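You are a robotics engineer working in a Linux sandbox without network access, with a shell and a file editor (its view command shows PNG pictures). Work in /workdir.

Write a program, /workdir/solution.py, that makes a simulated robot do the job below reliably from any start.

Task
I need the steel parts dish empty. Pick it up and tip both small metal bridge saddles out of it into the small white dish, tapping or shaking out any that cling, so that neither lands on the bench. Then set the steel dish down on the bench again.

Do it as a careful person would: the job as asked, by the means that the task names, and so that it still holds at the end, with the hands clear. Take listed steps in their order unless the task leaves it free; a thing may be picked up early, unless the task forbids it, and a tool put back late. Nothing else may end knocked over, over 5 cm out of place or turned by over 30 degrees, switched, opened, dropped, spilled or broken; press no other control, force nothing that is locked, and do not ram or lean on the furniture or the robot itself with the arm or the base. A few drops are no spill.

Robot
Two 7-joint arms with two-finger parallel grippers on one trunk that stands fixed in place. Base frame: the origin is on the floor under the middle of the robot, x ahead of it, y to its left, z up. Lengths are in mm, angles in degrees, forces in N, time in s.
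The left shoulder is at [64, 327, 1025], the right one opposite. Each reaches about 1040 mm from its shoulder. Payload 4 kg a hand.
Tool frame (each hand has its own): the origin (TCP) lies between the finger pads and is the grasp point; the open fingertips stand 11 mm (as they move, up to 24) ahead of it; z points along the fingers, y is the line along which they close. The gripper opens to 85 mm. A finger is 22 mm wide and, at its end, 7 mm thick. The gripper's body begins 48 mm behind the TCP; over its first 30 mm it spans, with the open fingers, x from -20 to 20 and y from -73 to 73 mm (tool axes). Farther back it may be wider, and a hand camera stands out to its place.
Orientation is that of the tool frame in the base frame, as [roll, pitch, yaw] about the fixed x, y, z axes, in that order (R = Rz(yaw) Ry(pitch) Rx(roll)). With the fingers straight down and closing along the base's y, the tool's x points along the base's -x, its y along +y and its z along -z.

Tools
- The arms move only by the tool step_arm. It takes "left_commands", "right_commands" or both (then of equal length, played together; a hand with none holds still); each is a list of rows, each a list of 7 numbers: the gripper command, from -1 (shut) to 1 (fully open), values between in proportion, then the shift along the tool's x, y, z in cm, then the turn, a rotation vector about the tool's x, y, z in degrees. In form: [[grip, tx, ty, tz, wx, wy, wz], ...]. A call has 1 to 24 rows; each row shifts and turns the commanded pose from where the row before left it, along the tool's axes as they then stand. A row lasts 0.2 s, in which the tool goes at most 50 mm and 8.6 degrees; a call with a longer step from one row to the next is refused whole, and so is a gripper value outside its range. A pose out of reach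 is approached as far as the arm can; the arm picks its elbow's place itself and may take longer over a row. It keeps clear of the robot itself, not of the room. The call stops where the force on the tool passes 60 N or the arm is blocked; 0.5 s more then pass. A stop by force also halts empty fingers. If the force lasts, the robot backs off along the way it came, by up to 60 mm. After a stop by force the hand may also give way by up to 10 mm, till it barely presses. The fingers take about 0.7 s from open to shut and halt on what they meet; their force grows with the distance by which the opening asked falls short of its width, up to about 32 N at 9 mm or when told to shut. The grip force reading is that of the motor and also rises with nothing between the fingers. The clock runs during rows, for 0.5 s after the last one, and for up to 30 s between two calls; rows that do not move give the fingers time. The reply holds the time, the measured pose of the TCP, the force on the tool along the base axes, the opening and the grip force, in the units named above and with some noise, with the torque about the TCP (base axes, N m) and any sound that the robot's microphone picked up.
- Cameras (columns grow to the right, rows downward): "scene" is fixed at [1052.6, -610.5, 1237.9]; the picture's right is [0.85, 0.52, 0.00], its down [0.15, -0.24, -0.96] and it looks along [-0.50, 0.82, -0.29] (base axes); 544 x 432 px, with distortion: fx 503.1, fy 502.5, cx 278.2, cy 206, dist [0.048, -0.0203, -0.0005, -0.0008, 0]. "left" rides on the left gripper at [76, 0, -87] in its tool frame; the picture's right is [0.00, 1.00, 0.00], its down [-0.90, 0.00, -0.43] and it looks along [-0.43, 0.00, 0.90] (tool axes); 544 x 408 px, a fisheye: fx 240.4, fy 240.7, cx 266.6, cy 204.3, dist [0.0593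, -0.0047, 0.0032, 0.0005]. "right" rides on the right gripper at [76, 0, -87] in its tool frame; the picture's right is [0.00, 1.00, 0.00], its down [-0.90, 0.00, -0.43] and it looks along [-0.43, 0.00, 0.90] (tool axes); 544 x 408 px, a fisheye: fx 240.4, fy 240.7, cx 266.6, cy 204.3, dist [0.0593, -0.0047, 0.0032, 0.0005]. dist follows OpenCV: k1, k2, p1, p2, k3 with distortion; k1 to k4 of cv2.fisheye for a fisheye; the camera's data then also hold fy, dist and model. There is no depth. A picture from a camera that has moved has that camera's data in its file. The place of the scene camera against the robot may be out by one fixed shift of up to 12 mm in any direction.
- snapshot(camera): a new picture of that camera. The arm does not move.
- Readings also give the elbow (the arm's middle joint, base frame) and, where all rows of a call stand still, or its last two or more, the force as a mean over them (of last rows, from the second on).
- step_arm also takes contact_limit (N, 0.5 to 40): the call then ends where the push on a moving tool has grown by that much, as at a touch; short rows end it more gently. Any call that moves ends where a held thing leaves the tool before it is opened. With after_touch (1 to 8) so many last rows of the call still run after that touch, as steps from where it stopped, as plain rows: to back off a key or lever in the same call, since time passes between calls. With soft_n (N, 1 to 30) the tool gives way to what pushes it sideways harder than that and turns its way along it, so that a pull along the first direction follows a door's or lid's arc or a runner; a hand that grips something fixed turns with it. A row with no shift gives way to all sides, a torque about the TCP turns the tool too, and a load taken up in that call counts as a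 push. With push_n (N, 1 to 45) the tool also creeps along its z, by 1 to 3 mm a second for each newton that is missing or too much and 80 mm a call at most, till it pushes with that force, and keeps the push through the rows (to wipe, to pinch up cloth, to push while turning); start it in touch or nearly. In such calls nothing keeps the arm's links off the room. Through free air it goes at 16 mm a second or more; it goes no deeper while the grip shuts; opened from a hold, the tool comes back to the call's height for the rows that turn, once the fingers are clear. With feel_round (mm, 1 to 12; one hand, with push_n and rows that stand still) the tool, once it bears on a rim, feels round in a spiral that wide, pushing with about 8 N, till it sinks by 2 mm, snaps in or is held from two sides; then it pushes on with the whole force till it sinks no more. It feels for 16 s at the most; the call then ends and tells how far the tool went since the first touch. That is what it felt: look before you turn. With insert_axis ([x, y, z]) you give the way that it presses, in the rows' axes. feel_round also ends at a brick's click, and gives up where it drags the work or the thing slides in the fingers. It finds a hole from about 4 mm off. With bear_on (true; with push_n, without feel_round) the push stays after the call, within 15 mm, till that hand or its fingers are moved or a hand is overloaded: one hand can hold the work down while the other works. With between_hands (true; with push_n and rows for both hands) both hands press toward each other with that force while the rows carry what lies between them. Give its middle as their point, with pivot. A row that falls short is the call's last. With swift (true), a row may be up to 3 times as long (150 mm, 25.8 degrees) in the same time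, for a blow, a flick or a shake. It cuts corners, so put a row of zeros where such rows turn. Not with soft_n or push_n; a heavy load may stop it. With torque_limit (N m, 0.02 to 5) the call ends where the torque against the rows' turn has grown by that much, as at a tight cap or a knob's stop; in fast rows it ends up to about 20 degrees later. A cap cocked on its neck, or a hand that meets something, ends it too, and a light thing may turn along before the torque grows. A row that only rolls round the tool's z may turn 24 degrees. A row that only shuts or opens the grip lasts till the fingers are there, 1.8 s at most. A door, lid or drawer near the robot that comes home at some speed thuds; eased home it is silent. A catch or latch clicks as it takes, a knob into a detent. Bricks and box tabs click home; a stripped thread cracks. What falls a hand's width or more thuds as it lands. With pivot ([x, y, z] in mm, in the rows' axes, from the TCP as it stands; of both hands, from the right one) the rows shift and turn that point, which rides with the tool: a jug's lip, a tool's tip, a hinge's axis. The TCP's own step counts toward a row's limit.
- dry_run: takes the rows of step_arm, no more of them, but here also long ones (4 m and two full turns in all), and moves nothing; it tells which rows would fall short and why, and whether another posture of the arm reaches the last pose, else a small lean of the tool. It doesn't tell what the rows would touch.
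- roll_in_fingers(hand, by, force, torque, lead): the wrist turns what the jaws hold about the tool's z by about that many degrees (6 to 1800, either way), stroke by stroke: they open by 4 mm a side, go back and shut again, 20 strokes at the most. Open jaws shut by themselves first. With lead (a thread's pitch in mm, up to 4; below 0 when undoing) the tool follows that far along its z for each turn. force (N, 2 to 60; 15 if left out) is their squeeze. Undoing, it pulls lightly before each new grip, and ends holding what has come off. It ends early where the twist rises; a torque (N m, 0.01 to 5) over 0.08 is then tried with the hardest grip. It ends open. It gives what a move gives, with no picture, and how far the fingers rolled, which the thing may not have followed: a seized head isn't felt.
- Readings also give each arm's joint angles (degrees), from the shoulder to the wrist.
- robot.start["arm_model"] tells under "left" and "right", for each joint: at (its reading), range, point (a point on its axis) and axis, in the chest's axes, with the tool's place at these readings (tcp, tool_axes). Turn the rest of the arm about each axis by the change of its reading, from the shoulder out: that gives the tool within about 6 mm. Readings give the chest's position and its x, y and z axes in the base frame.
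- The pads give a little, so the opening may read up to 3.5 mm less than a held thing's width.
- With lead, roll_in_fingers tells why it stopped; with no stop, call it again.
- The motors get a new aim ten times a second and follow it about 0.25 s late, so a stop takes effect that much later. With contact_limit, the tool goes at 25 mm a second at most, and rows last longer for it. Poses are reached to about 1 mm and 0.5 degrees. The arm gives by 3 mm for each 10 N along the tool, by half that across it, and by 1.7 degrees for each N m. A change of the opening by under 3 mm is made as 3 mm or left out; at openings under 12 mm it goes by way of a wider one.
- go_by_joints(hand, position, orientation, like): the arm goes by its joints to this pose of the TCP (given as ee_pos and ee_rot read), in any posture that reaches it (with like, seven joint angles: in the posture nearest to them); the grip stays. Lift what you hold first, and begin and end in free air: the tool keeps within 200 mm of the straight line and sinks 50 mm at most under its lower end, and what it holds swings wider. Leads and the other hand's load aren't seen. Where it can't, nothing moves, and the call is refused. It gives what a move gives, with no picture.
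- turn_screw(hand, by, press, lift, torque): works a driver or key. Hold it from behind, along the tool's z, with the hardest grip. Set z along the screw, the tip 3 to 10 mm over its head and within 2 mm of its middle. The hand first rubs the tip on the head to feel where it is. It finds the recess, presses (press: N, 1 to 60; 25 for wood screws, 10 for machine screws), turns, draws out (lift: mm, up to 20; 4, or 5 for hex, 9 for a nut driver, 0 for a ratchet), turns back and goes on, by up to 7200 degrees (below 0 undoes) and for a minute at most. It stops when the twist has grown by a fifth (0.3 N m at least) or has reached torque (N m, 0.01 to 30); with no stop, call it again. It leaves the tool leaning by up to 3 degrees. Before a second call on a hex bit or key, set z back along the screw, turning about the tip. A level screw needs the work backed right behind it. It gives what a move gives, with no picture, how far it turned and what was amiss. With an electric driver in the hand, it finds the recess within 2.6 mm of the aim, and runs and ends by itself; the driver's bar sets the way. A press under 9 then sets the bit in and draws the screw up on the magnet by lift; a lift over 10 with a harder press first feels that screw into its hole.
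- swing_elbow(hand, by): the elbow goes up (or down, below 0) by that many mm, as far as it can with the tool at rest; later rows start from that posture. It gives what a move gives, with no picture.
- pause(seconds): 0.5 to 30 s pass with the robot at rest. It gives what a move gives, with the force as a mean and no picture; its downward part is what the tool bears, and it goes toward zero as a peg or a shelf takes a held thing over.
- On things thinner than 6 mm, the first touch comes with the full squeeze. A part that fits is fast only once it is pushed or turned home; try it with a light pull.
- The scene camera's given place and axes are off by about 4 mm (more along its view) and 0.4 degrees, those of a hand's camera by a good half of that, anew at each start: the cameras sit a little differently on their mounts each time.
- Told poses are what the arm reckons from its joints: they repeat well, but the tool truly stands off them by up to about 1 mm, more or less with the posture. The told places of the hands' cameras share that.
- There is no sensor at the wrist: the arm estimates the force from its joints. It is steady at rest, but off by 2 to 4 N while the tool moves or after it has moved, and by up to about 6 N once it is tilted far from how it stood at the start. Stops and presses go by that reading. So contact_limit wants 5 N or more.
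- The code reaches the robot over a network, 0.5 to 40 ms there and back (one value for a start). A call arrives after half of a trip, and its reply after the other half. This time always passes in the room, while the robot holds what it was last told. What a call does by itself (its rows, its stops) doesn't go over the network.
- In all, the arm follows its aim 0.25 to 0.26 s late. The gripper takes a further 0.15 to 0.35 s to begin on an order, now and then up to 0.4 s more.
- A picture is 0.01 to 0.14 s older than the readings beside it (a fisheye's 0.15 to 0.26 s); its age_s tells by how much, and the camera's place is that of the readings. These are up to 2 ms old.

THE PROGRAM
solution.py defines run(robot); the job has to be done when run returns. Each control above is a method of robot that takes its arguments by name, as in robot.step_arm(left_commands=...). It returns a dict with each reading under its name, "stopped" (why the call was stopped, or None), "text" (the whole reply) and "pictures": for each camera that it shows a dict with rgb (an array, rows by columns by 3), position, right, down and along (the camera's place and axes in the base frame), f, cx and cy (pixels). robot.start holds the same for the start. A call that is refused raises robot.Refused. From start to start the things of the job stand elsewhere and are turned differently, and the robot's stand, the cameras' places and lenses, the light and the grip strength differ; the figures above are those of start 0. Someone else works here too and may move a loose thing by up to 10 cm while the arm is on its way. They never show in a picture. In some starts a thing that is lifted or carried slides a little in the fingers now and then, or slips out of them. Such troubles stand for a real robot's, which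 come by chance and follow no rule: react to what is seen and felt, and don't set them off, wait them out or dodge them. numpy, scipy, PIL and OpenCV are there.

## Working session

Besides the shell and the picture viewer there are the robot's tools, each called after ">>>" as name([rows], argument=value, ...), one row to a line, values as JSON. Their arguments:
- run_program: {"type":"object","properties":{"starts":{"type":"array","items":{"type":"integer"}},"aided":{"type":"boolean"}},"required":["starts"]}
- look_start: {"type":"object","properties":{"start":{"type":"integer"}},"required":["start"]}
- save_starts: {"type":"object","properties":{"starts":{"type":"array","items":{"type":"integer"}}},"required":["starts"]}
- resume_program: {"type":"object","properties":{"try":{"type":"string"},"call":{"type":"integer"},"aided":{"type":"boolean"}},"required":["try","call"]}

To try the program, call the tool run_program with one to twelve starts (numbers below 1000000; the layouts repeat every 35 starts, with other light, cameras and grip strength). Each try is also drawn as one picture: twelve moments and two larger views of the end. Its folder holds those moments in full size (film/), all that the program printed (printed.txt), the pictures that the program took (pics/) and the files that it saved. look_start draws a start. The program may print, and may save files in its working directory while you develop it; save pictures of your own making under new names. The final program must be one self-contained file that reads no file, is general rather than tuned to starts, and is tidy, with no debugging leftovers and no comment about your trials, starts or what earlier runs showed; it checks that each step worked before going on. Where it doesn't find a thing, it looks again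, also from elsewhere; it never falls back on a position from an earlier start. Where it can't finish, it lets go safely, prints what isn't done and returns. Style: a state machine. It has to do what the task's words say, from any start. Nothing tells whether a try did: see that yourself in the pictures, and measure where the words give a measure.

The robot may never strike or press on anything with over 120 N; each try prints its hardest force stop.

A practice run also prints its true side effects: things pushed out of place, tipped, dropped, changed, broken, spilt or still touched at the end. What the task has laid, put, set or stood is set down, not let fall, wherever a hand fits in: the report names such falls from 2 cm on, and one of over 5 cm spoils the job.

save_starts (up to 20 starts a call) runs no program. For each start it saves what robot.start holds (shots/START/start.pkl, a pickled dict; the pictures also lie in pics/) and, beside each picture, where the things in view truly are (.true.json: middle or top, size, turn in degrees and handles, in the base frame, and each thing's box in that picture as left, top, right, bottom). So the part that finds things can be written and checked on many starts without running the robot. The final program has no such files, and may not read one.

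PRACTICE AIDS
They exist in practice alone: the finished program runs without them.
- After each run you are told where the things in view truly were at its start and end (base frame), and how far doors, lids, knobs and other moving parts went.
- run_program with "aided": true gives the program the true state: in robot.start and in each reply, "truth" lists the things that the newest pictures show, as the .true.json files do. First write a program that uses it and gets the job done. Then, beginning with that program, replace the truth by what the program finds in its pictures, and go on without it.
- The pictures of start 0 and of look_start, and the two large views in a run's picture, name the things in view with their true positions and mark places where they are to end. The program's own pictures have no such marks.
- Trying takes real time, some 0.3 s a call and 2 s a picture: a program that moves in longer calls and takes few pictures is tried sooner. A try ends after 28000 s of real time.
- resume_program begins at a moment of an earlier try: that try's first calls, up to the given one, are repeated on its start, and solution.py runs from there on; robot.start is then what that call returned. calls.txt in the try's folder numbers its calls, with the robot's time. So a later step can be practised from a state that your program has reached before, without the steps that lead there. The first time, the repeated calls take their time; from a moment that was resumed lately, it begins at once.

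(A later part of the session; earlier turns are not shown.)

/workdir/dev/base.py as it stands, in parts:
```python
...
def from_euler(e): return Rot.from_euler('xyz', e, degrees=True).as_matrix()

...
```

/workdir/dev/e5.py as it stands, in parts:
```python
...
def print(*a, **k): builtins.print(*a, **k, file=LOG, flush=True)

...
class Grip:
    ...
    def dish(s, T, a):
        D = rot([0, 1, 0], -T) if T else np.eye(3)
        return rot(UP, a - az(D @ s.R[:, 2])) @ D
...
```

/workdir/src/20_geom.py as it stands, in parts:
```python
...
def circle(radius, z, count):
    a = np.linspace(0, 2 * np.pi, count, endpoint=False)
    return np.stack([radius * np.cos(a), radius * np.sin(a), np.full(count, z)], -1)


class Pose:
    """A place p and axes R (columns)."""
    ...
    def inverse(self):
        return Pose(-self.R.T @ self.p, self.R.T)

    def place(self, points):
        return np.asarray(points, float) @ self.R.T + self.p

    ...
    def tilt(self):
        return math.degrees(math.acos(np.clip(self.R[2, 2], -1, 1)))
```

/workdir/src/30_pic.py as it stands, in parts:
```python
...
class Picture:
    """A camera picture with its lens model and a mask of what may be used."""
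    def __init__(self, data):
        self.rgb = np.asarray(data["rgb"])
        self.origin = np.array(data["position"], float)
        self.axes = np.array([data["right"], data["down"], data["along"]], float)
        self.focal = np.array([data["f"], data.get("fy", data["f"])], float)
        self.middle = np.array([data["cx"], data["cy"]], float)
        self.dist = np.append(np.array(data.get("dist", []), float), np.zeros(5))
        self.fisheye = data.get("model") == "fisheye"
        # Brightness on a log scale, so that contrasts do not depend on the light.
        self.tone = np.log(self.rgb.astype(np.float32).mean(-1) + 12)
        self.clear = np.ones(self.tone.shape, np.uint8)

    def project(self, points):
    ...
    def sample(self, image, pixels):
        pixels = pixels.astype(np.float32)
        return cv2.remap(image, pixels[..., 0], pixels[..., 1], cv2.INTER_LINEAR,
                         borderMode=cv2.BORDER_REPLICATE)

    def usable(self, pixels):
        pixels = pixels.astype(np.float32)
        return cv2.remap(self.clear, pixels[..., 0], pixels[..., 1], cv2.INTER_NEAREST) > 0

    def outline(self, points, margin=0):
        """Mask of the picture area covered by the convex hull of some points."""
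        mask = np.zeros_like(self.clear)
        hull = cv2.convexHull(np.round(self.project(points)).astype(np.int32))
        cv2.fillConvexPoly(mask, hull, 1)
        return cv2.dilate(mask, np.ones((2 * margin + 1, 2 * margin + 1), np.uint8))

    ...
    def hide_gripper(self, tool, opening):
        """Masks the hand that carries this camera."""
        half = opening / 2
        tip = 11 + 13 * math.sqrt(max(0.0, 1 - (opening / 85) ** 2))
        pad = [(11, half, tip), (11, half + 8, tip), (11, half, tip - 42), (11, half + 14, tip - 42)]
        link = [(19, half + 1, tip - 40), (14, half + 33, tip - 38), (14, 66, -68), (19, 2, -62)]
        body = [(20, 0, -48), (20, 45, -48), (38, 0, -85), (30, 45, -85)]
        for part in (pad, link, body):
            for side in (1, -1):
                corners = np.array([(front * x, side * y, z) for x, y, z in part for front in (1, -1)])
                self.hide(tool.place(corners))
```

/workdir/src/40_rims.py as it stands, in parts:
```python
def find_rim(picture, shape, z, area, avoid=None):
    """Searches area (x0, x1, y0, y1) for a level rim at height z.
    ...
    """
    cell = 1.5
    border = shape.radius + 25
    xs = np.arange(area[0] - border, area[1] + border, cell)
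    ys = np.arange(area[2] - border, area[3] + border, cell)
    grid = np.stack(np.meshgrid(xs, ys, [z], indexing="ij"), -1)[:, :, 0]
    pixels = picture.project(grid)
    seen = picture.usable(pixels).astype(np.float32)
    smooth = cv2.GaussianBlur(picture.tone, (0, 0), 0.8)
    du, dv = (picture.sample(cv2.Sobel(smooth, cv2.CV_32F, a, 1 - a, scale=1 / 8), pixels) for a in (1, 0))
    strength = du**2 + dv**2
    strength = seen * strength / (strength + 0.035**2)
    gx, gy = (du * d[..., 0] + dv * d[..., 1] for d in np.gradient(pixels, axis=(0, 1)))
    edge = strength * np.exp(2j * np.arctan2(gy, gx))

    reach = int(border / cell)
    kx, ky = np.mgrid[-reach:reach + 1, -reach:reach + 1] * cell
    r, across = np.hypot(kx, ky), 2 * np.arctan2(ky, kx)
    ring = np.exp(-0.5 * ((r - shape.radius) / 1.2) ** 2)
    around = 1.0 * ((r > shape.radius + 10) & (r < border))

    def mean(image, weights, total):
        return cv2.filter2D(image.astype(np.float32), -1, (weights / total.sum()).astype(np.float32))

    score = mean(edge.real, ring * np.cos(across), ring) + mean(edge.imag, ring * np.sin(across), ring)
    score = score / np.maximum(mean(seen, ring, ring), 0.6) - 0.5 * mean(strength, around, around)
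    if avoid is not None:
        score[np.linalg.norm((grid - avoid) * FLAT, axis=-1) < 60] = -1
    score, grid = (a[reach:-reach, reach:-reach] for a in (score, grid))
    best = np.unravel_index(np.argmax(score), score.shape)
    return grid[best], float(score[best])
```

View /tmp/m1.png

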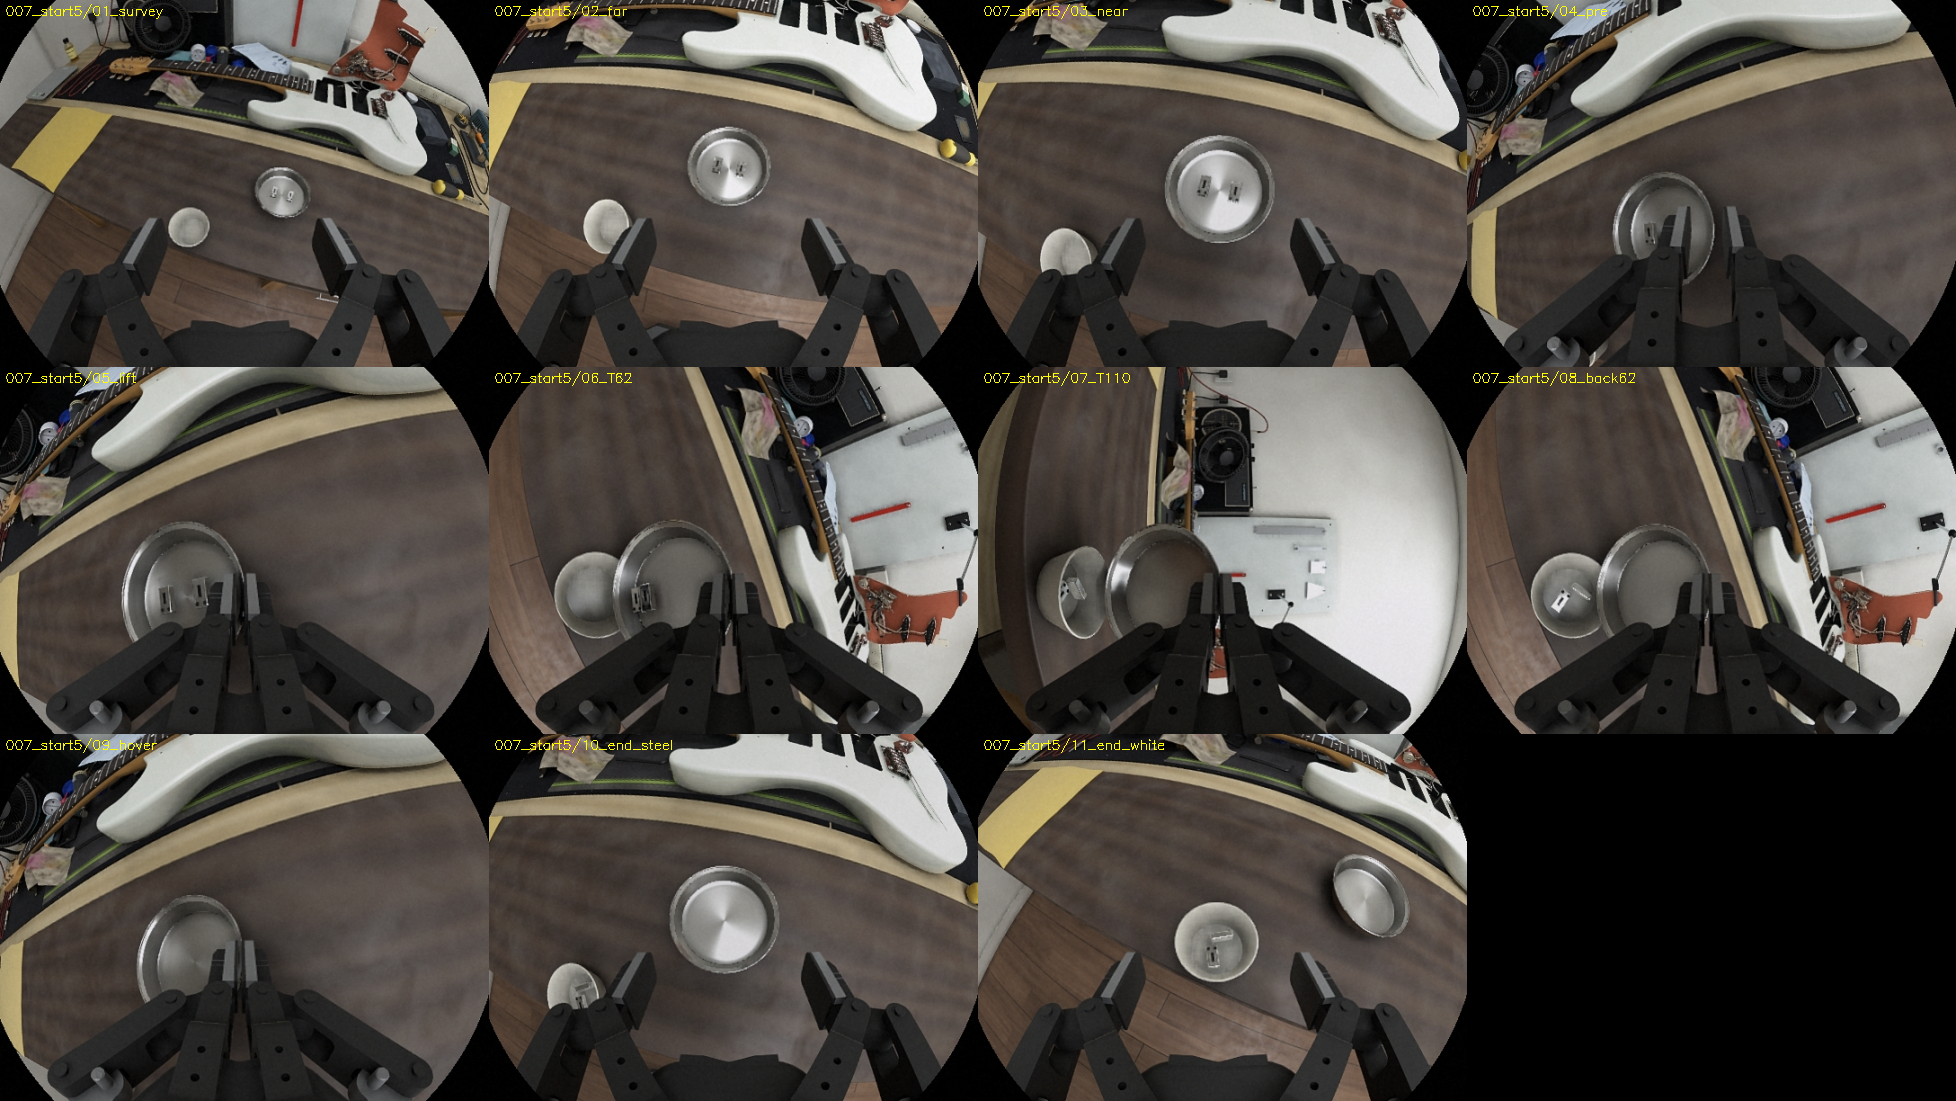

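```bash
cd /workdir && cat > src/10_head.py <<'EOF'
"""Empty the steel parts dish into the small white dish and set it down again.

The steel dish is wider than the jaws, so one hand pinches its wall, carries it
low over the bench, brings the lip opposite the pinch over the white dish and
tips it about that lip. Both dishes are found by their round rims. Lengths are
in mm, angles in degrees, places in the base frame unless stated otherwise.
"""
import math
from dataclasses import dataclass

import cv2
import numpy as np
from scipy.optimize import least_squares
from scipy.spatial.transform import Rotation

HANDS = ("left", "right")
UP = np.array([0.0, 0.0, 1.0])
FLAT = np.array([1.0, 1.0, 0.0])


@dataclass(frozen=True)
class Shape:
    """A round dish. Its frame lies in the middle of the rim, z up."""
    name: str
    radius: float
    height: float
    rings: tuple            # (radius, z, weight) of the edges seen from above
    bright: bool            # always lighter than the bench


STEEL = Shape("steel dish", 49.0, 29.5, ((49.0, 0.0, 1.0), (45.3, -2.5, 0.4), (40.5, -18.5, 0.6)), False)
WHITE = Shape("white dish", 33.0, 28.0, ((33.0, 0.0, 1.0),), True)
EOF
python3 - <<'EOF'
import re
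s=open('src/30_pic.py').read()
s=s.replace("""        self.clear = np.ones(self.tone.shape, np.uint8)
""","""        smooth = cv2.GaussianBlur(self.tone, (0, 0), 0.8)
        self.slope = np.dstack([cv2.Sobel(smooth, cv2.CV_32F, a, 1 - a, scale=1 / 8) for a in (1, 0)])
        self.clear = np.ones(self.tone.shape, np.uint8)
""")
open('src/30_pic.py','w').write(s)
s=open('src/40_rims.py').read()
s=s.replace("""    smooth = cv2.GaussianBlur(picture.tone, (0, 0), 0.8)
    du, dv = (picture.sample(cv2.Sobel(smooth, cv2.CV_32F, a, 1 - a, scale=1 / 8), pixels) for a in (1, 0))
""","""    du, dv = np.moveaxis(picture.sample(picture.slope, pixels), -1, 0)
""")
s=s.replace("""    if avoid is not None:
""","""    if shape.bright:
        tone = seen * picture.sample(picture.tone, pixels)
        inside, outside = (mean(tone, k, k) / (mean(seen, k, k) + 1e-3)
                           for k in (1.0 * (r < shape.radius), around))
        score *= np.clip((inside - outside) / 0.3, 0, 1)
    if avoid is not None:
""")
s+='''

def fit_dish(pictures, shape, guess, spread):
    """Refines a dish's pose until its rings lie on the pictures' edges.

    spread is the doubt about guess: shifts along its x, y and z, then tilts about
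    its x and y. Returns the pose and the share of the visible rim that has an edge.
    """
    rings = np.array([circle(radius, z, 72) for radius, z, _ in shape.rings])
    weights = np.array([weight for _, _, weight in shape.rings])[:, None]

    def poses(changes):
        tilts = np.pad(np.radians(changes[:, 3:]), ((0, 0), (0, 1)))
        return guess.place(changes[:, :3]), guess.R @ Rotation.from_rotvec(tilts).as_matrix()

    def edges(picture, changes):
        """Steepness across each ring point for each trial; the first trial says what is visible."""
        middles, axes = poses(changes)
        pixels = picture.project(np.einsum("kij,rnj->krni", axes, rings) + middles[:, None, None])
        along = np.roll(pixels, -1, 2) - np.roll(pixels, 1, 2)
        along /= np.linalg.norm(along, axis=-1, keepdims=True) + 1e-9
        slope = picture.sample(picture.slope, pixels.reshape(len(changes), -1, 2)).reshape(pixels.shape)
        return np.abs(slope[..., 0] * along[..., 1] - slope[..., 1] * along[..., 0]), picture.usable(pixels[0])

    spread = np.asarray(spread, float)
    draw = np.random.default_rng(0)
    best, scatter = np.zeros(5), np.eye(5)
    for count in [1500] * 3 + [400] * 9:
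        trials = np.vstack([best, draw.multivariate_normal(best, scatter, count)])
        score = -0.002 * (trials**2).sum(1)
        for picture in pictures:
            steep, seen = edges(picture, trials * spread)
            share = weights * seen / max((weights * seen).sum(), 20) / len(pictures)
            score += (share * steep / (steep + 0.1)).sum((1, 2))
        elite = trials[np.argsort(score)[-25:]]
        best, scatter = elite[-1], 1.5 * np.cov(elite.T) + 1e-5 * np.eye(5)

    support = []
    for picture in pictures:
        steep, seen = edges(picture, best[None] * spread)
        support.append((seen[0] & (steep[0, 0] > 0.03)).sum() / max(seen[0].sum(), 28))
    middles, axes = poses(best[None] * spread)
    return Pose(middles[0], axes[0]), float(min(support))
'''
open('src/40_rims.py','w').write(s)
EOF
cat > dev/evalfit.py <<'EOF'
import pickle, json, glob, time, sys
def tr(things,name):
    t=[x for x in things if x['name']==name]
    return t[0] if t else None
def load(f):
    r=pickle.load(open(f,'rb')); h=list(r['pictures'])[0]; p=Picture(r['pictures'][h])
    tool=Pose(r[h+'_ee_pos'],Rotation.from_euler('xyz',r[h+'_ee_rot'],degrees=True).as_matrix())
    p.hide_gripper(tool,r[h+'_width'])
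    return r,h,p,tool
def draw(p,shape,pose,col,im,sc=2):
    for rad,z,_ in shape.rings:
        for q in p.project(pose.place(circle(rad,z,60))): cv2.circle(im,(int(round((q[0]+.5)*sc-.5)),int(round((q[1]+.5)*sc-.5))),1,col,-1)
def canvas(p,sc=2):
    im=p.rgb[:,:,::-1].copy(); im[p.clear==0]=(im[p.clear==0]*0.7+np.array([60,0,0])).astype(np.uint8)
    return cv2.resize(im,None,fx=sc,fy=sc,interpolation=cv2.INTER_CUBIC)
def snap(d,n): return glob.glob(d+'/snap_*_'+n+'.pkl')[0]
EOF
cat > /tmp/a.py <<'EOF'
rng=np.random.default_rng(1)
for d in sorted(glob.glob('runs/007_*')):
    out=[d[9:]]
    for names,shape,tn,dz in ((['far','near'],STEEL,'steel parts dish',14.5),(['near'],STEEL,'steel parts dish',14.5),(['pre'],STEEL,'steel parts dish',14.5),(['end_white'],WHITE,'small oil dish',14)):
        L=[load(snap(d,n)) for n in names]
        C=np.array(tr(L[0][0]['truth'],tn)['centre'])+[0,0,dz]
        t=time.process_time()
        g,_=find_rim(L[-1][2],shape,C[2]+3,(C[0]-110,C[0]+110,C[1]-110,C[1]+110))
        pose,s=fit_dish([l[2] for l in L],shape,Pose(g),(3,3,4,0,0))
        out+=[(pose.p-C).round(1),round(s,2),'|']
    print(*out,round(time.process_time()-t,2))
EOF
cat src/*.py dev/evalfit.py /tmp/a.py > /tmp/r.py && python3 /tmp/r.py; cat src/*.py dev/evalfind.py > /tmp/r2.py; python3 /tmp/r2.py | awk '{print $2,$3,$4,"|",$5,$6,$7}' | paste - - - 
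```

```text
start10 [-0.7 -0.3  2.4] 0.89 | [-1.1  0.   1.9] 1.0 | [-0.3 -2.3  1.6] 1.0 | [-0.4 -0.6  4.5] 1.0 | 0.11
start11 [-1.   0.7 11.4] 0.97 | [-0.9  0.9 10.6] 0.99 | [-2.6 -1.2 10.9] 1.0 | [-3.8 -3.6  9.6] 1.0 | 0.1
start12 [ 4.2 -1.   0. ] 0.89 | [ 3.9 -0.9  0.3] 1.0 | [ 4.2 -0.7 -0.1] 1.0 | [ 3.1 -0.9  2. ] 1.0 | 0.11
start13 [2.4 2.8 9.9] 1.0 | [2.2 2.3 9.3] 1.0 | [2.6 4.3 6.4] 1.0 | [-0.7  0.2  8.6] 1.0 | 0.1
start14 [-0.4  1.3  7.4] 0.99 | [0.2 1.1 7. ] 0.99 | [-0.2  1.6  5.5] 1.0 | [-2.7 -0.9  6.2] 1.0 | 0.11
start16 [ 2.7 -1.7  7.6] 1.0 | [ 2.7 -2.   6.1] 1.0 | [4.8 2.8 7.4] 1.0 | [ 2.1 -0.6  8.5] 1.0 | 0.1
start29 [ 0.9 -0.2  6.4] 0.93 | [ 0.1 -1.2  6.4] 1.0 | [ 0.3 -4.   5.6] 1.0 | [-1.4 -0.2  7.3] 1.0 | 0.1
start4 [ 3.2 -0.4  9.8] 0.97 | [ 3.  -0.1 10.1] 0.97 | [0.1 3.3 7.1] 1.0 | [-1.3  1.7  8.8] 1.0 | 0.11
start5 [-2.9 -0.1  6.5] 0.86 | [-3.  -0.3  6.8] 1.0 | [-3.  -2.8  8.6] 1.0 | [-3.8 -0.4  8.6] 1.0 | 0.1
start6 [0.1 1.2 5.9] 0.97 | [0.3 1.4 5. ] 1.0 | [ 1.9 -2.7  5.5] 0.98 | [-0.7  1.9  6.2] 1.0 | 0.1
start7 [-1.6  0.3  5.9] 0.79 | [-1.7  0.3  6. ] 1.0 | [-0.4  1.5  6.4] 1.0 | [-2.3  1.6  6.7] 1.0 | 0.1
start9 [ 0.7  0.7 -1.5] 0.69 | [ 0.6  0.5 -1.6] 1.0 | [ 2.6  0.3 -0.9] 1.0 | [0.8 0.4 0.2] 1.0 | 0.1
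8 0.49 0.29 | 22 0.63 0.34	11 0.47 0.42 | 11 0.66 0.23	4 0.58 0.27 | 13 0.58 0.43
14 0.54 0.54 | 10 0.7 0.21	13 0.58 0.31 | 22 0.65 0.51	12 0.57 0.23 | 10 0.7 0.23
7 0.49 0.31 | 9 0.73 0.38	20 0.6 0.31 | 19 0.66 0.55	6 0.51 0.18 | 20 0.4 0.18
17 0.59 0.26 | 23 0.59 0.52	8 0.46 0.52 | 4 0.62 0.2	5 0.52 0.2 | 6 0.7 0.19
4 0.56 0.2 | 4 0.66 0.18	4 0.47 0.38 | 3 0.57 0.25	9 0.53 0.3 | 11 0.76 0.17
7 0.61 0.19 | 11 0.73 0.19	17 0.56 0.58 | 11 0.72 0.29	11 0.53 0.37 | 10 0.63 0.24
20 0.51 0.39 | 36 0.7 0.82	17 0.59 0.25 | 16 0.63 0.33	11 0.54 0.3 | 9 0.73 0.44
9 0.7 0.19 | 6 0.66 0.22	18 0.37 0.46 | 9 0.66 0.18	12 0.49 0.43 | 8 0.64 0.21
13 0.57 0.3 | 8 0.58 0.17	7 0.57 0.29 | 8 0.58 0.2	13 0.49 0.39 | 12 0.62 0.16
11 0.62 0.26 | 22 0.57 0.34	11 0.47 0.45 | 11 0.66 0.19	8 0.58 0.22 | 7 0.76 0.22
13 0.45 0.47 | 6 0.65 0.24	10 0.56 0.39 | 9 0.66 0.18	9 0.58 0.24 | 10 0.61 0.23
10 0.48 0.37 | 21 0.61 0.75	11 0.56 0.23 | 11 0.55 0.18	4 0.63 0.26 | 3 0.87 0.15
5 0.55 0.31 | 3 0.75 0.1	7 0.57 0.32 | 6 0.81 0.12	5 0.55 0.34 | 5 0.52 0.25
7 0.46 0.23 | 2 0.74 0.35	3 0.57 0.26 | 8 0.77 0.26	4 0.63 0.21 | 2 0.68 0.18
4 0.55 0.27 | 3 0.74 0.31	4 0.62 0.23 | 2 0.75 0.13	7 0.69 0.21 | 6 0.88 0.19
5 0.52 0.36 | 4 0.62 0.25	6 0.56 0.38 | 0 0.63 0.2	
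```

```bash
cd /workdir && cat > /tmp/a.py <<'EOF'
S1=Shape('s',50.5,29.5,((50.5,0,1.0),),False)
RS=np.arange(34,54,0.5); ZS=np.arange(-24,4,0.5)
acc=np.zeros((len(ZS),len(RS))); n=0
for d in sorted(glob.glob('runs/007_*')):
    out=[d[9:]]
    for nm in ('far','near','pre','end_steel'):
        r,h,p,tool=load(snap(d,nm))
        C=np.array(tr(r['truth'],'steel parts dish')['centre'])+[0,0,14.5]
        g,_=find_rim(p,STEEL,C[2]+5,(C[0]-30,C[0]+30,C[1]-30,C[1]+30))
        pose,s=fit_dish([p],STEEL,Pose(g),(3,3,4,0,0))
        v=pose.p-p.origin; pose=Pose(p.origin+v*50.5/49)
        pose,s=fit_dish([p],S1,pose,(.5,.5,1,0,0))
        out+=[(pose.p-C).round(1),'|']
        for i,z in enumerate(ZS):
            pts=np.array([circle(rr,z,72) for rr in RS])+pose.p
            px=p.project(pts); al=np.roll(px,-1,1)-np.roll(px,1,1); al/=np.linalg.norm(al,axis=-1,keepdims=True)
            sl=p.sample(p.slope,px); st=np.abs(sl[...,0]*al[...,1]-sl[...,1]*al[...,0]); u=p.usable(px)
            acc[i]+=(u*st/(st+.1)).sum(1)/u.sum(1)
        n+=1
    print(*out)
acc/=n
from scipy.ndimage import maximum_filter
m=(acc==maximum_filter(acc,5))
for i,j in zip(*np.nonzero(m)): print(RS[j],ZS[i],round(acc[i,j],2))
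cv2.imwrite('/tmp/acc.png',cv2.resize((acc/acc.max()*255).astype(np.uint8)[::-1],None,fx=8,fy=8,interpolation=cv2.INTER_NEAREST))
EOF
cat src/*.py dev/evalfit.py /tmp/a.py > /tmp/r.py && python3 /tmp/r.py
```

```text
start10 [ 0.7 -2.4 -2.1] | [ 0.1  0.3 -3.9] | [ 0.7  0.7 -2.5] | [-0.2  0.5 -3.1] |
start11 [3.1 2.6 4.1] | [0.3 1.2 5.2] | [-2.2  1.7  7.3] | [-1.8 -1.1  3.5] |
start12 [ 6.6 -3.2 -2.1] | [ 5.2 -1.7 -5.5] | [ 4.3 -3.4 -4.5] | [ 4.2 -1.7 -4.5] |
start13 [5.1 3.1 5.1] | [3.2 1.5 4. ] | [2.4 1.7 2.1] | [2.9 2.7 1.1] |
start14 [0.8 0.7 1.6] | [1.4 0.3 1.6] | [-0.2 -0.8  1.6] | [ 0.9 -0.4  1.1] |
start16 [ 4.9 -2.4  3.2] | [ 3.9 -2.7  0.5] | [4.8 0.3 3.3] | [ 4.6 -1.2  2.6] |
start29 [3.  1.2 2.9] | [ 1.3 -0.9  0.8] | [ 1.2 -0.8  1.5] | [ 2.3 -1.2  1.9] |
start4 [ 6.3 -2.2  1.8] | [ 4.2 -0.8  4.8] | [-0.1  0.7  3.1] | [1.6 1.7 2.9] |
start5 [1.3 3.3 1.7] | [-1.8 -0.1  1.3] | [-2.3  0.4  4.5] | [-1.7  1.3  2. ] |
start6 [1.7 1.7 0.8] | [ 1.5  1.7 -0.4] | [2.6 0.3 1.5] | [ 1.8  1.5 -0.6] |
start7 [ 0.7 -4.9  2.5] | [-0.5 -0.4  0.4] | [-0.4 -1.1  2.2] | [-0.2 -1.6  0.3] |
start9 [ 5.6 -1.  -3.1] | [ 1.7 -0.4 -7.6] | [ 2.4 -2.5 -5.8] | [ 2.7 -0.3 -6.3] |
41.5 -16.0 0.61
48.5 -8.0 0.44
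46.0 -3.0 0.44
50.5 0.0 0.65
42.5 3.5 0.37
```

```bash
cd /workdir && sed -i 's/^STEEL = .*/STEEL = Shape("steel dish", 50.5, 29.5, ((50.5, 0.0, 1.0), (46.0, -3.0, 0.4), (41.5, -16.0, 0.8)), False)/; s/^WHITE = .*/WHITE = Shape("white dish", 34.3, 28.0, ((34.3, 0.0, 1.0),), True)/' src/10_head.py && cat >> dev/evalfit.py <<'EOF'
def grip_pose(f, t, s, depth=17.5, rmid=42.5):
    f, t = math.radians(f), math.radians(t)
    w = np.array([-math.sin(f), 0, -math.cos(f)]); tau = np.array([0., s, 0])
    z = math.cos(t) * w + math.sin(t) * tau; x = -math.sin(t) * w + math.cos(t) * tau
    A = np.array([rmid, -2.5 * s, -depth])
    return Pose(A - 24 * z + 11 * x, np.column_stack([x, np.cross(z, x), z]))
def depth_error(d):
    r,h,p,tool=load(snap(d,'pre'))
    C=np.array(tr(r['truth'],'steel parts dish')['centre'])+[0,0,14.5]
    g,_=find_rim(p,STEEL,C[2],(C[0]-30,C[0]+30,C[1]-30,C[1]+30))
    pose,s=fit_dish([p],STEEL,Pose(g),(2,2,5,0,0))
    return (C[2]-pose.p[2])/p.axes[2][2], (pose.p-C).round(1)
def plan_of(d):
    w=open(d+'/log.txt').readline().split(); return grip_pose(20,int(w[3]),int(w[2]))
EOF
cat > /tmp/a.py <<'EOF'
ims=[]
for d in sorted(glob.glob('runs/007_*')):
    e,err=depth_error(d); G=plan_of(d)
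    out=[d[9:],round(e,1),err]
    hold=G.inverse()
    for nm in ('lift','T62','T110','back62','hover'):
        r,h,p,tool=load(snap(d,nm)); p.origin=p.origin+e*p.axes[2]
        t=tr(r['truth'],'steel parts dish')
        pose,s=fit_dish([p],STEEL,tool*hold,(3,3,5,4,5))
        hold=tool.inverse()*pose
        out+=['\n    ',nm,((pose.place([0,0,-14.5])-t['centre'])@pose.R).round(1),round(pose.tilt()-t['tilt']),round(s,2),'slide',(G*hold).p.round(0),round((G*hold).tilt())]
        if d[9:] in('start5','start6','start29'):
            im=canvas(p); draw(p,STEEL,pose,(0,0,255),im); ims.append(im[300:680,(150 if G.R[1,2]>0 else 450):][:,:490])
    print(*out)
cv2.imwrite('/tmp/m1.png',np.vstack([np.hstack(ims[i:i+5]) for i in range(0,15,5)]))
EOF
cat src/*.py dev/evalfit.py /tmp/a.py > /tmp/r.py && python3 /tmp/r.py
```

```text
start10 -0.6 [-0.2 -0.5 -0.6] 
     lift [-1.7  0.1 -1.2] 1 0.97 slide [ 1. -1. -1.] 2 
     T62 [-3.8  1.9 -4.5] -1 0.97 slide [-1.  2. -4.] 2 
     T110 [-2.9  2.3 -3.1] -1 0.78 slide [ 1.  2. -3.] 2 
     back62 [-4.1  2.5 -3.1] -1 1.0 slide [-0.  2. -3.] 2 
     hover [-2.7  1.6 -3.1] -1 1.0 slide [-1.  1. -3.] 1
start11 9.8 [-2.9  0.6  8.9] 
     lift [-2.9  0.5 -3.5] 0 1.0 slide [-1. -0. -6.] 1 
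     T62 [-4.2  0.9 -7.9] -2 1.0 slide [ -3.   1. -10.] 2 
     T110 [-3.2  1.2 -8.5] 1 0.83 slide [-2.  2. -7.] 1 
     back62 [-4.1  1.9 -8.6] -2 0.95 slide [ -3.   2. -10.] 3 
     hover [-3.9 -0.4 -4.5] 0 0.95 slide [-2.  0. -7.] 2
start12 -4.3 [ 4.2 -2.9 -3.8] 
     lift [ 0.3 -2.9  0.1] 0 1.0 slide [ 2.  1. -2.] 2 
     T62 [-0.6 -4.3 -0.6] 0 0.92 slide [ 2. -0. -2.] 1 
     T110 [ 1.1 -4.1 -0.7] 1 0.95 slide [ 2. -1. -1.] 0 
     back62 [ 0.4 -3.2 -0.2] 0 0.97 slide [ 2.  0. -2.] 2 
     hover [ 0.1 -2.6 -0.8] 0 1.0 slide [ 1.  0. -4.] 2
start13 2.5 [2.4 2.1 2.3] 
     lift [ 2.8 -1.5 -0.5] 0 1.0 slide [ 4.  0. -2.] 1 
     T62 [ 3.4 -0.8 -2.2] 0 0.97 slide [ 4.  1. -3.] 1 
     T110 [5.3 1.  0.8] 1 0.86 slide [6. 3. 1.] 3 
     back62 [ 0.9 -1.  -2.6] 2 0.95 slide [ 2.  0. -3.] 2 
     hover [ 3.7 -1.6 -0.5] 1 1.0 slide [ 4.  0. -2.] 1
start14 1.6 [-0.1 -0.8  1.4] 
     lift [ 0.5 -0.4 -1.5] 0 0.97 slide [ 3.  5. -3.] 2 
     T62 [-1.4 -2.9 -2.7] -1 1.0 slide [ 2.  4. -5.] 1 
     T110 [ 2.4 -1.4 -1.1] 0 0.92 slide [4. 5. 0.] 4 
     back62 [-0.1 -1.8 -2.1] -1 0.97 slide [ 2.  4. -4.] 2 
     hover [ 1.8  0.2 -0.8] 1 1.0 slide [ 3.  5. -3.] 3
start16 3.6 [4.8 0.5 3.3] 
     lift [ 0.1 -3.8 -0.9] 1 1.0 slide [ 2. -3. -2.] 1 
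     T62 [ 0.7 -5.  -0.8] 2 0.9 slide [ 2. -4. -2.] 3 
     T110 [ 1.6 -5.4 -2.8] 0 0.9 slide [ 3. -4. -3.] 1 
     back62 [-1.9 -6.4 -2.8] 1 0.98 slide [-1. -6. -4.] 1 
     hover [-0.6 -4.4 -1.6] 0 1.0 slide [ 2. -4. -3.] 1
start29 2.0 [ 1.2 -0.6  1.8] 
     lift [0.7 2.  1.2] 0 0.95 slide [ 3.  1. -2.] 3 
     T62 [-0.5  2.2 -1.5] -1 0.9 slide [ 2.  2. -3.] 1 
     T110 [1.6 0.8 0.3] 2 0.95 slide [3. 0. 1.] 3 
     back62 [3.4 0.3 2.7] 2 0.87 slide [4. 0. 2.] 3 
     hover [1.7 2.  1.9] 1 0.93 slide [ 3.  4. -5.] 8
start4 3.3 [0.1 1.  3. ] 
     lift [ 2.9 -0.8  0.8] 1 1.0 slide [5. 0. 0.] 2 
     T62 [ 3.5 -1.8  1.9] 1 0.97 slide [ 5. -0.  1.] 2 
     T110 [ 2.8 -2.4  0.3] 0 0.85 slide [ 5. -1. -0.] 1 
     back62 [ 2.3 -2.3 -0.3] 0 0.85 slide [ 4. -1. -1.] 1 
     hover [ 2.8 -0.9  1.7] 1 1.0 slide [ 5. -0.  1.] 2
start5 4.7 [-2.1  0.8  4.3] 
     lift [-1.6 -0.9  0.7] 1 0.97 slide [ 1. -1. -2.] 2 
     T62 [-1.1  0.6 -1. ] 1 1.0 slide [-0.  2. -5.] 3 
     T110 [ 0.5  0.5 -0.4] 1 0.92 slide [ -2.   0. -10.] 6 
     back62 [ 3.4 -2.   3.8] 2 1.0 slide [ -1.   1. -10.] 4 
     hover [ 0.9 -3.3  1.1] 0 1.0 slide [ -3.  -0. -17.] 6
start6 1.6 [2.8 0.6 1.4] 
     lift [-1.2  2.2  0.5] 1 0.98 slide [ 0.  2. -1.] 1 
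     T62 [-2.3  2.7 -2.4] -1 0.9 slide [-1.  5. -5.] 1 
     T110 [-0.8  1.1 -1. ] -1 0.93 slide [-0.  2. -4.] 2 
     back62 [2.1 1.1 2.4] 2 1.0 slide [ 1.  1. -2.] 3 
     hover [-0.6  1.9  0.7] 1 0.97 slide [-1.  2. -5.] 3
start7 2.7 [-0.5 -0.7  2.5] 
     lift [-0.6 -0.2 -0.9] 1 1.0 slide [ 1.  1. -1.] 1 
     T62 [1.  2.2 2.9] 1 0.97 slide [3. 3. 2.] 3 
     T110 [3.3 2.2 3.6] 2 0.92 slide [5. 4. 4.] 5 
     back62 [-3.1  0.4 -1.1] 1 0.98 slide [-1.  0. -1.] 1 
     hover [-1.   0.2 -0.6] 0 1.0 slide [-0.  1. -0.] 1
start9 -6.0 [ 2.4 -2.2 -5.5] 
     lift [ 0.6 -0.4  0.5] 0 1.0 slide [ 2.  1. -1.] 2 
     T62 [1.  0.5 0.9] 2 1.0 slide [ 2.  2. -2.] 3 
     T110 [3.2 1.7 1.4] 1 0.95 slide [4. 5. 1.] 5 
     back62 [-0.8  0.4 -1.9] 0 0.97 slide [ 1.  2. -3.] 2 
     hover [ 0.8 -1.3  0.9] 1 1.0 slide [ 2.  1. -2.] 2
```

View /tmp/m1.png

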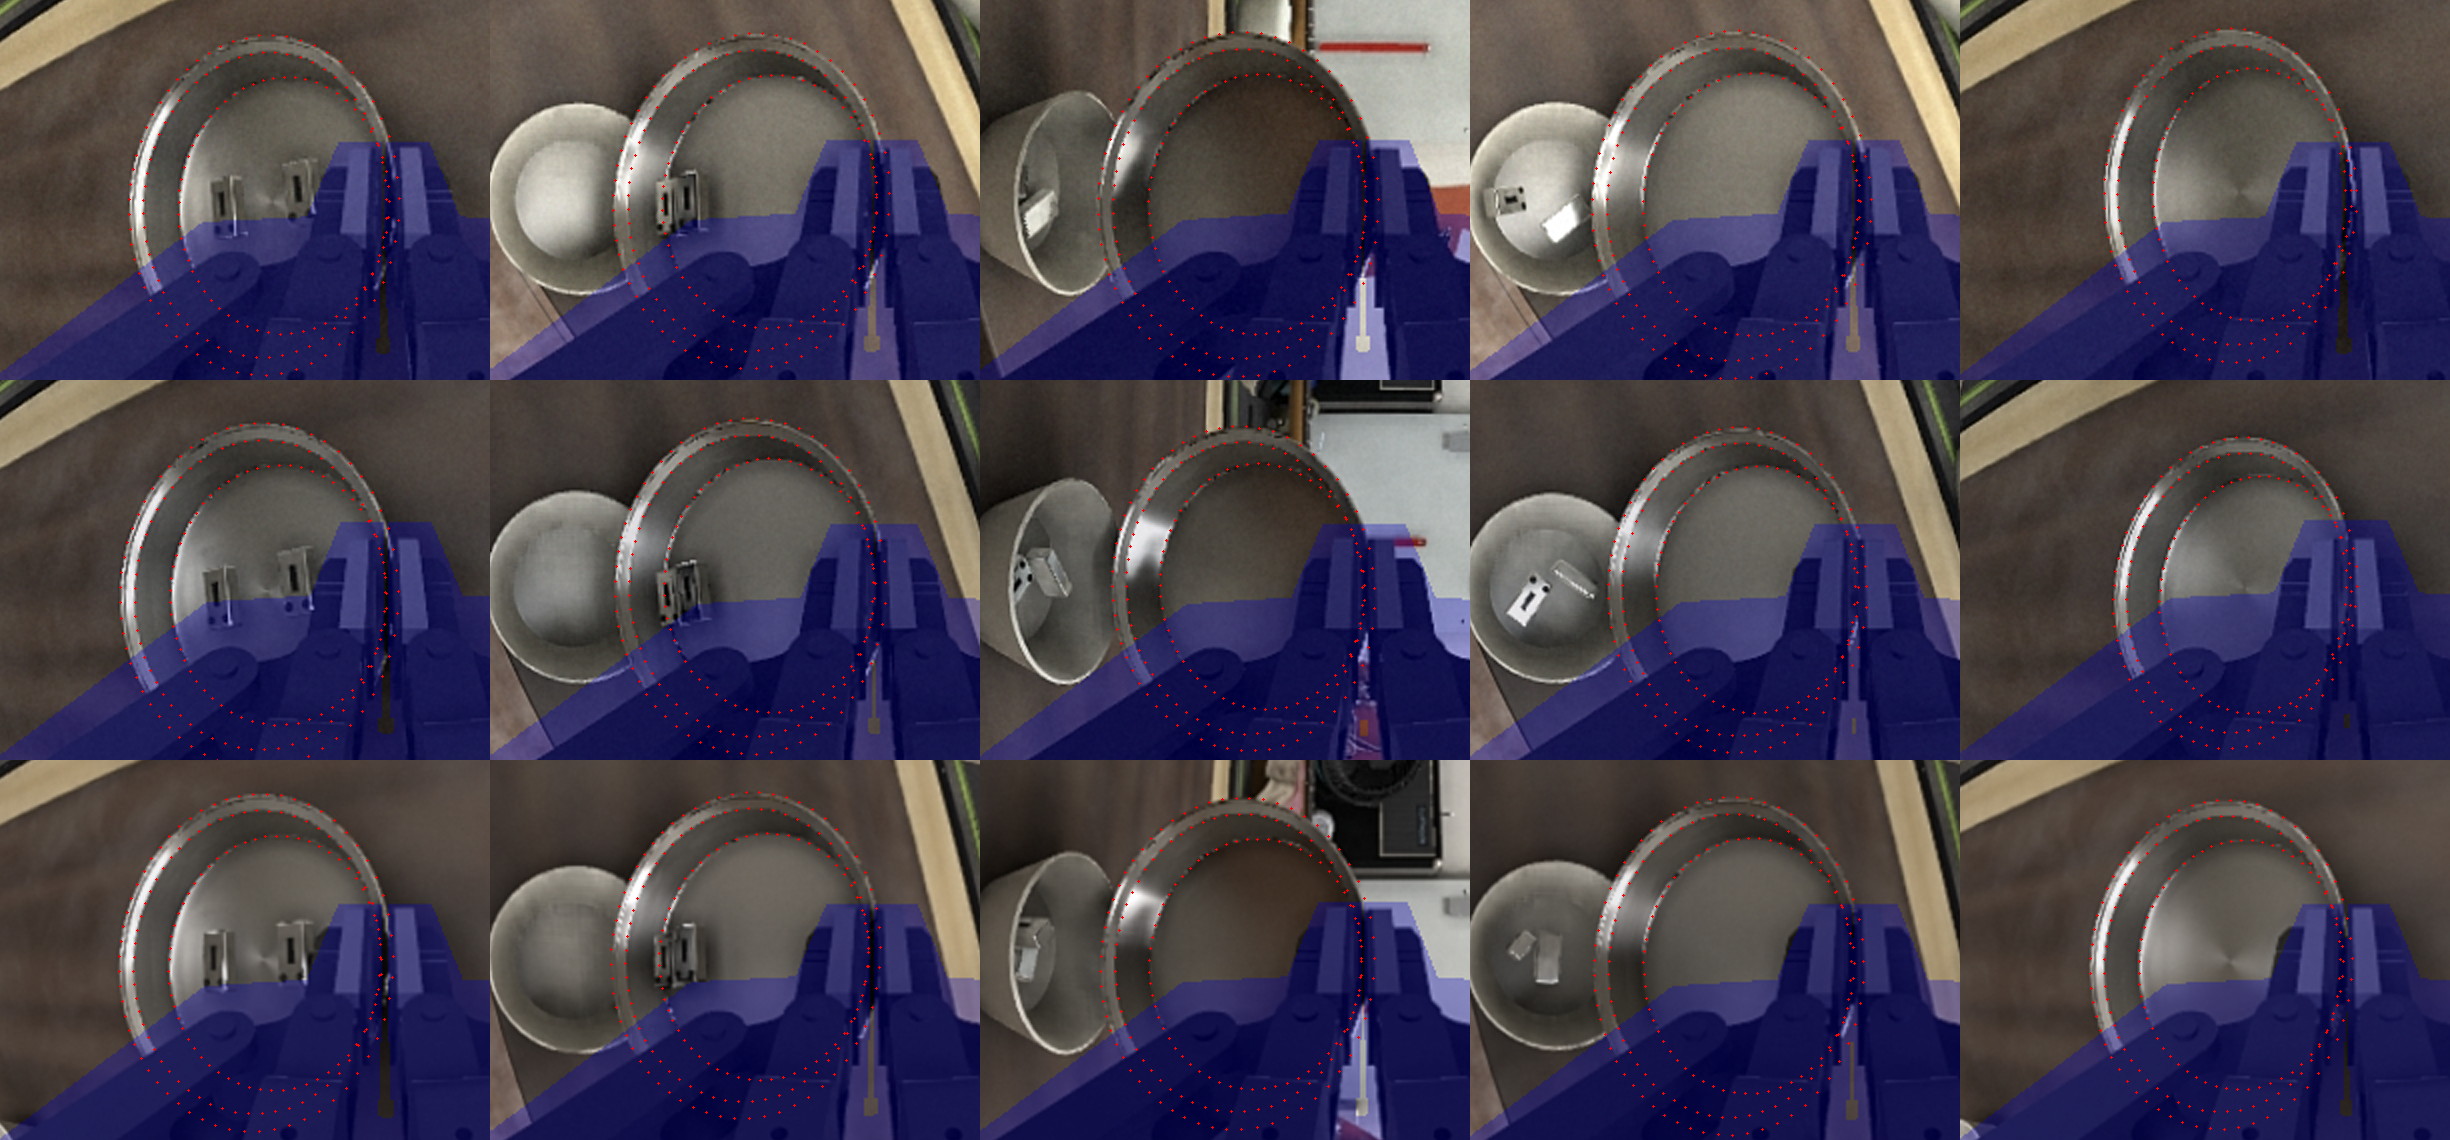

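```bash
cd /workdir && python3 - <<'EOF'
s=open('src/30_pic.py').read()
a=s.index("        pad = ["); b=s.index("        for part in")
s=s[:a]+'''        pad = [(11, half, tip), (11, half + 11, tip), (11, half, tip - 42), (11, half + 16, tip - 42)]
        link = [(16, half + 1, tip - 44), (11, half + 33, tip - 42), (12, 66, -70), (19, 2, -62)]
        body = [(20, 0, -48), (20, 45, -48), (38, 0, -85), (30, 45, -85)]
'''+s[b:]
open('src/30_pic.py','w').write(s)
EOF
cat > /tmp/a.py <<'EOF'
ims=[]
for d,nm in (('start5','near'),('start5','pre'),('start6','lift'),('start11','T62'),('start9','near'),('start12','T110')):
    r,h,p,tool=load(snap('runs/007_'+d,nm)); im=cv2.resize(cv2.convertScaleAbs(p.rgb[:,:,::-1],alpha=1.6),None,fx=1.2,fy=1.2)
    m=cv2.resize(p.clear,None,fx=1.2,fy=1.2,interpolation=0); cv2.drawContours(im,cv2.findContours(1-m,cv2.RETR_LIST,1)[0],-1,(0,0,255),1); ims.append(im[170:])
cv2.imwrite('/tmp/m1.png',np.vstack([np.hstack(ims[:3]),np.hstack(ims[3:])]))
EOF
cat src/*.py dev/evalfit.py /tmp/a.py > /tmp/r.py && python3 /tmp/r.py
```

```text
(no output)
```

View /tmp/m1.png

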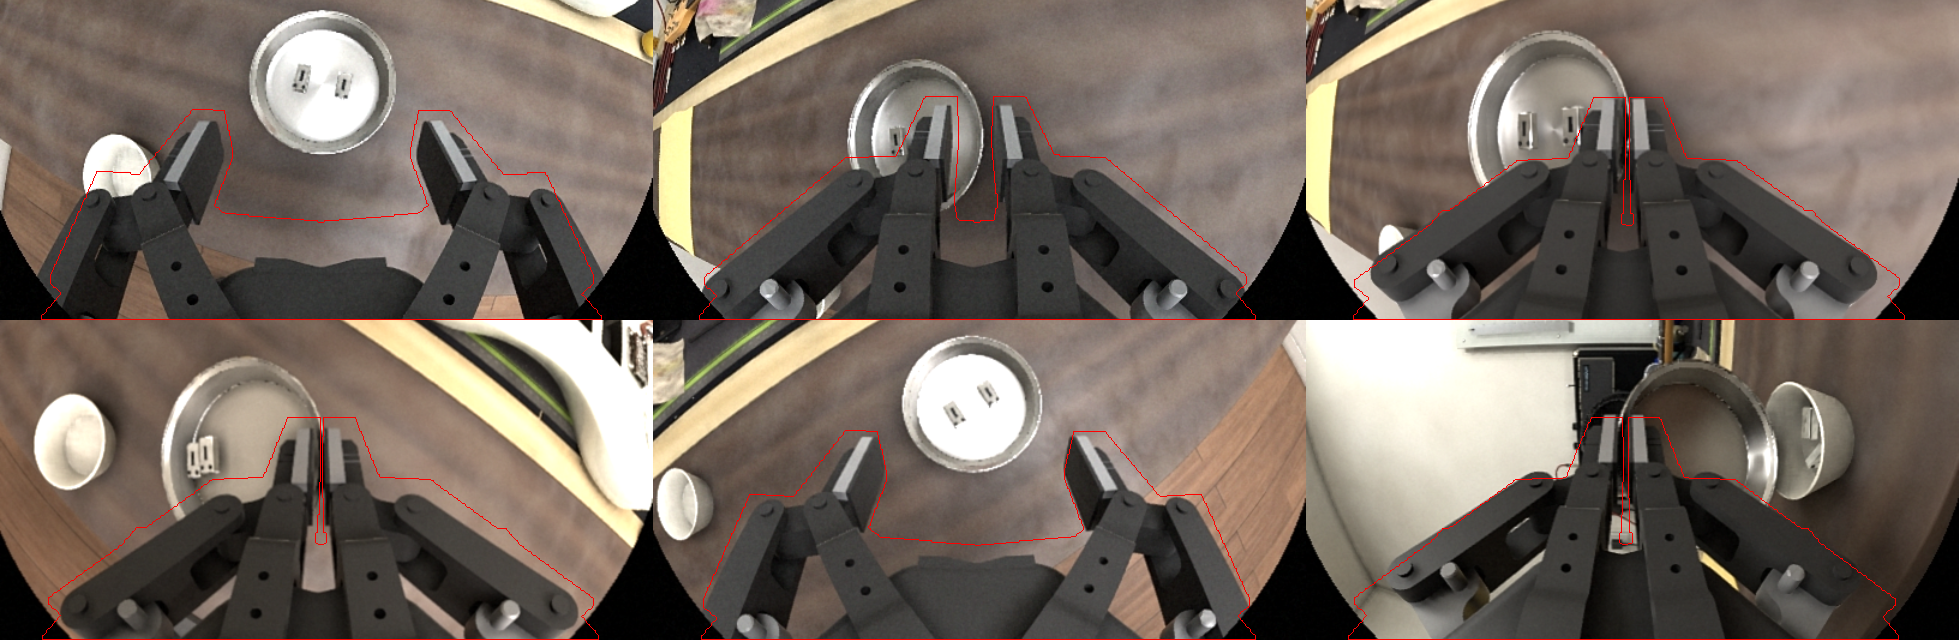

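```bash
cd /workdir && cat > /tmp/a.py <<'EOF'
def detail(p):
    t=cv2.GaussianBlur(p.tone,(0,0),0.8)
    k=cv2.getStructuringElement(cv2.MORPH_ELLIPSE,(7,7))
    return cv2.morphologyEx(t,cv2.MORPH_CLOSE,k)-cv2.morphologyEx(t,cv2.MORPH_OPEN,k)
ims=[]
for d in sorted(glob.glob('runs/007_*')):
    e,err=depth_error(d); G=plan_of(d)
    out=[d[9:]]; row=[]
    hold=G.inverse()
    for nm in ('near','lift','T62','T110','back62','hover','end_steel','end_white'):
        r,h,p,tool=load(snap(d,nm)); p.origin=p.origin+e*p.axes[2]
        t=tr(r['truth'],'steel parts dish')
        fl,rm=circle(38,-16,36),circle(44,-3,36)
        if nm=='end_white':
            W=np.array(tr(r['truth'],'small oil dish')['centre'])+[0,0,14]
            pose,s=fit_dish([p],WHITE,Pose(W),(3,3,2,0,0)); fl,rm=circle(21,-24,36),circle(30,0,36)
        elif nm in('near','end_steel'): pose,s=fit_dish([p],STEEL,Pose(np.array(t['centre'])+[0,0,14.5]),(3,3,2,0,0))
        else:
            pose,s=fit_dish([p],STEEL,tool*hold,(3,3,5,4,5)); hold=tool.inverse()*pose
        m=p.outline(pose.place(fl))&p.outline(pose.place(rm))&p.clear
        m=cv2.erode(m,np.ones((5,5),np.uint8))
        D=detail(p)*m
        n=sum(np.linalg.norm(np.array(x['centre'])-(pose.place([0,0,-14]))) <42 for x in r['truth'] if x['name']=='bridge saddle')
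        out+=['|',int(n),int((D>0.12).sum()),int((D>0.25).sum())]
        c=np.round(p.project(pose.place([0,0,-16]))).astype(int)
        im=p.rgb[:,:,::-1].copy(); im[D>0.12,2]=255; im[D>0.25,1]=255
        row.append(cv2.resize(im[c[1]-65:c[1]+65,c[0]-65:c[0]+65],None,fx=1.0,fy=1.0))
    ims.append(np.hstack(row))
    print(*out)
cv2.imwrite('/tmp/m1.png',np.hstack([np.vstack(ims[:6]),np.vstack(ims[6:])]))
EOF
cat src/*.py dev/evalfit.py /tmp/a.py > /tmp/r.py && python3 /tmp/r.py
```

```text
start10 | 2 196 113 | 2 433 179 | 2 471 217 | 0 0 0 | 0 0 0 | 0 3 0 | 0 5 0 | 2 172 64
start11 | 2 236 126 | 2 457 232 | 2 483 228 | 0 0 0 | 0 1 0 | 0 3 0 | 0 14 0 | 2 53 0
start12 | 2 259 165 | 2 385 296 | 2 445 281 | 0 0 0 | 0 0 0 | 0 0 0 | 0 0 0 | 2 167 22
start13 | 2 272 134 | 2 377 301 | 2 528 342 | 0 0 0 | 0 0 0 | 0 0 0 | 0 12 0 | 2 186 63
start14 | 2 228 85 | 2 220 184 | 2 268 170 | 0 0 0 | 0 0 0 | 0 0 0 | 0 0 0 | 2 105 37
start16 | 2 252 130 | 2 425 299 | 2 468 277 | 0 6 2 | 0 0 0 | 0 0 0 | 0 2 0 | 2 386 180
start29 | 2 260 174 | 2 425 183 | 2 472 199 | 0 0 0 | 0 0 0 | 0 0 0 | 0 3 0 | 2 151 60
start4 | 2 281 149 | 2 405 304 | 2 492 344 | 0 0 0 | 0 0 0 | 0 0 0 | 0 7 0 | 2 298 159
start5 | 2 251 166 | 2 425 225 | 2 467 215 | 0 0 0 | 0 0 0 | 0 0 0 | 0 14 0 | 2 362 125
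start6 | 2 248 138 | 2 557 270 | 2 462 232 | 0 0 0 | 0 0 0 | 0 3 0 | 0 18 2 | 2 133 25
start7 | 2 225 137 | 2 431 337 | 2 499 341 | 0 0 0 | 0 0 0 | 0 0 0 | 0 0 0 | 2 200 27
start9 | 2 256 153 | 2 330 262 | 2 534 354 | 0 0 0 | 0 0 0 | 0 0 0 | 0 1 0 | 2 420 137
```

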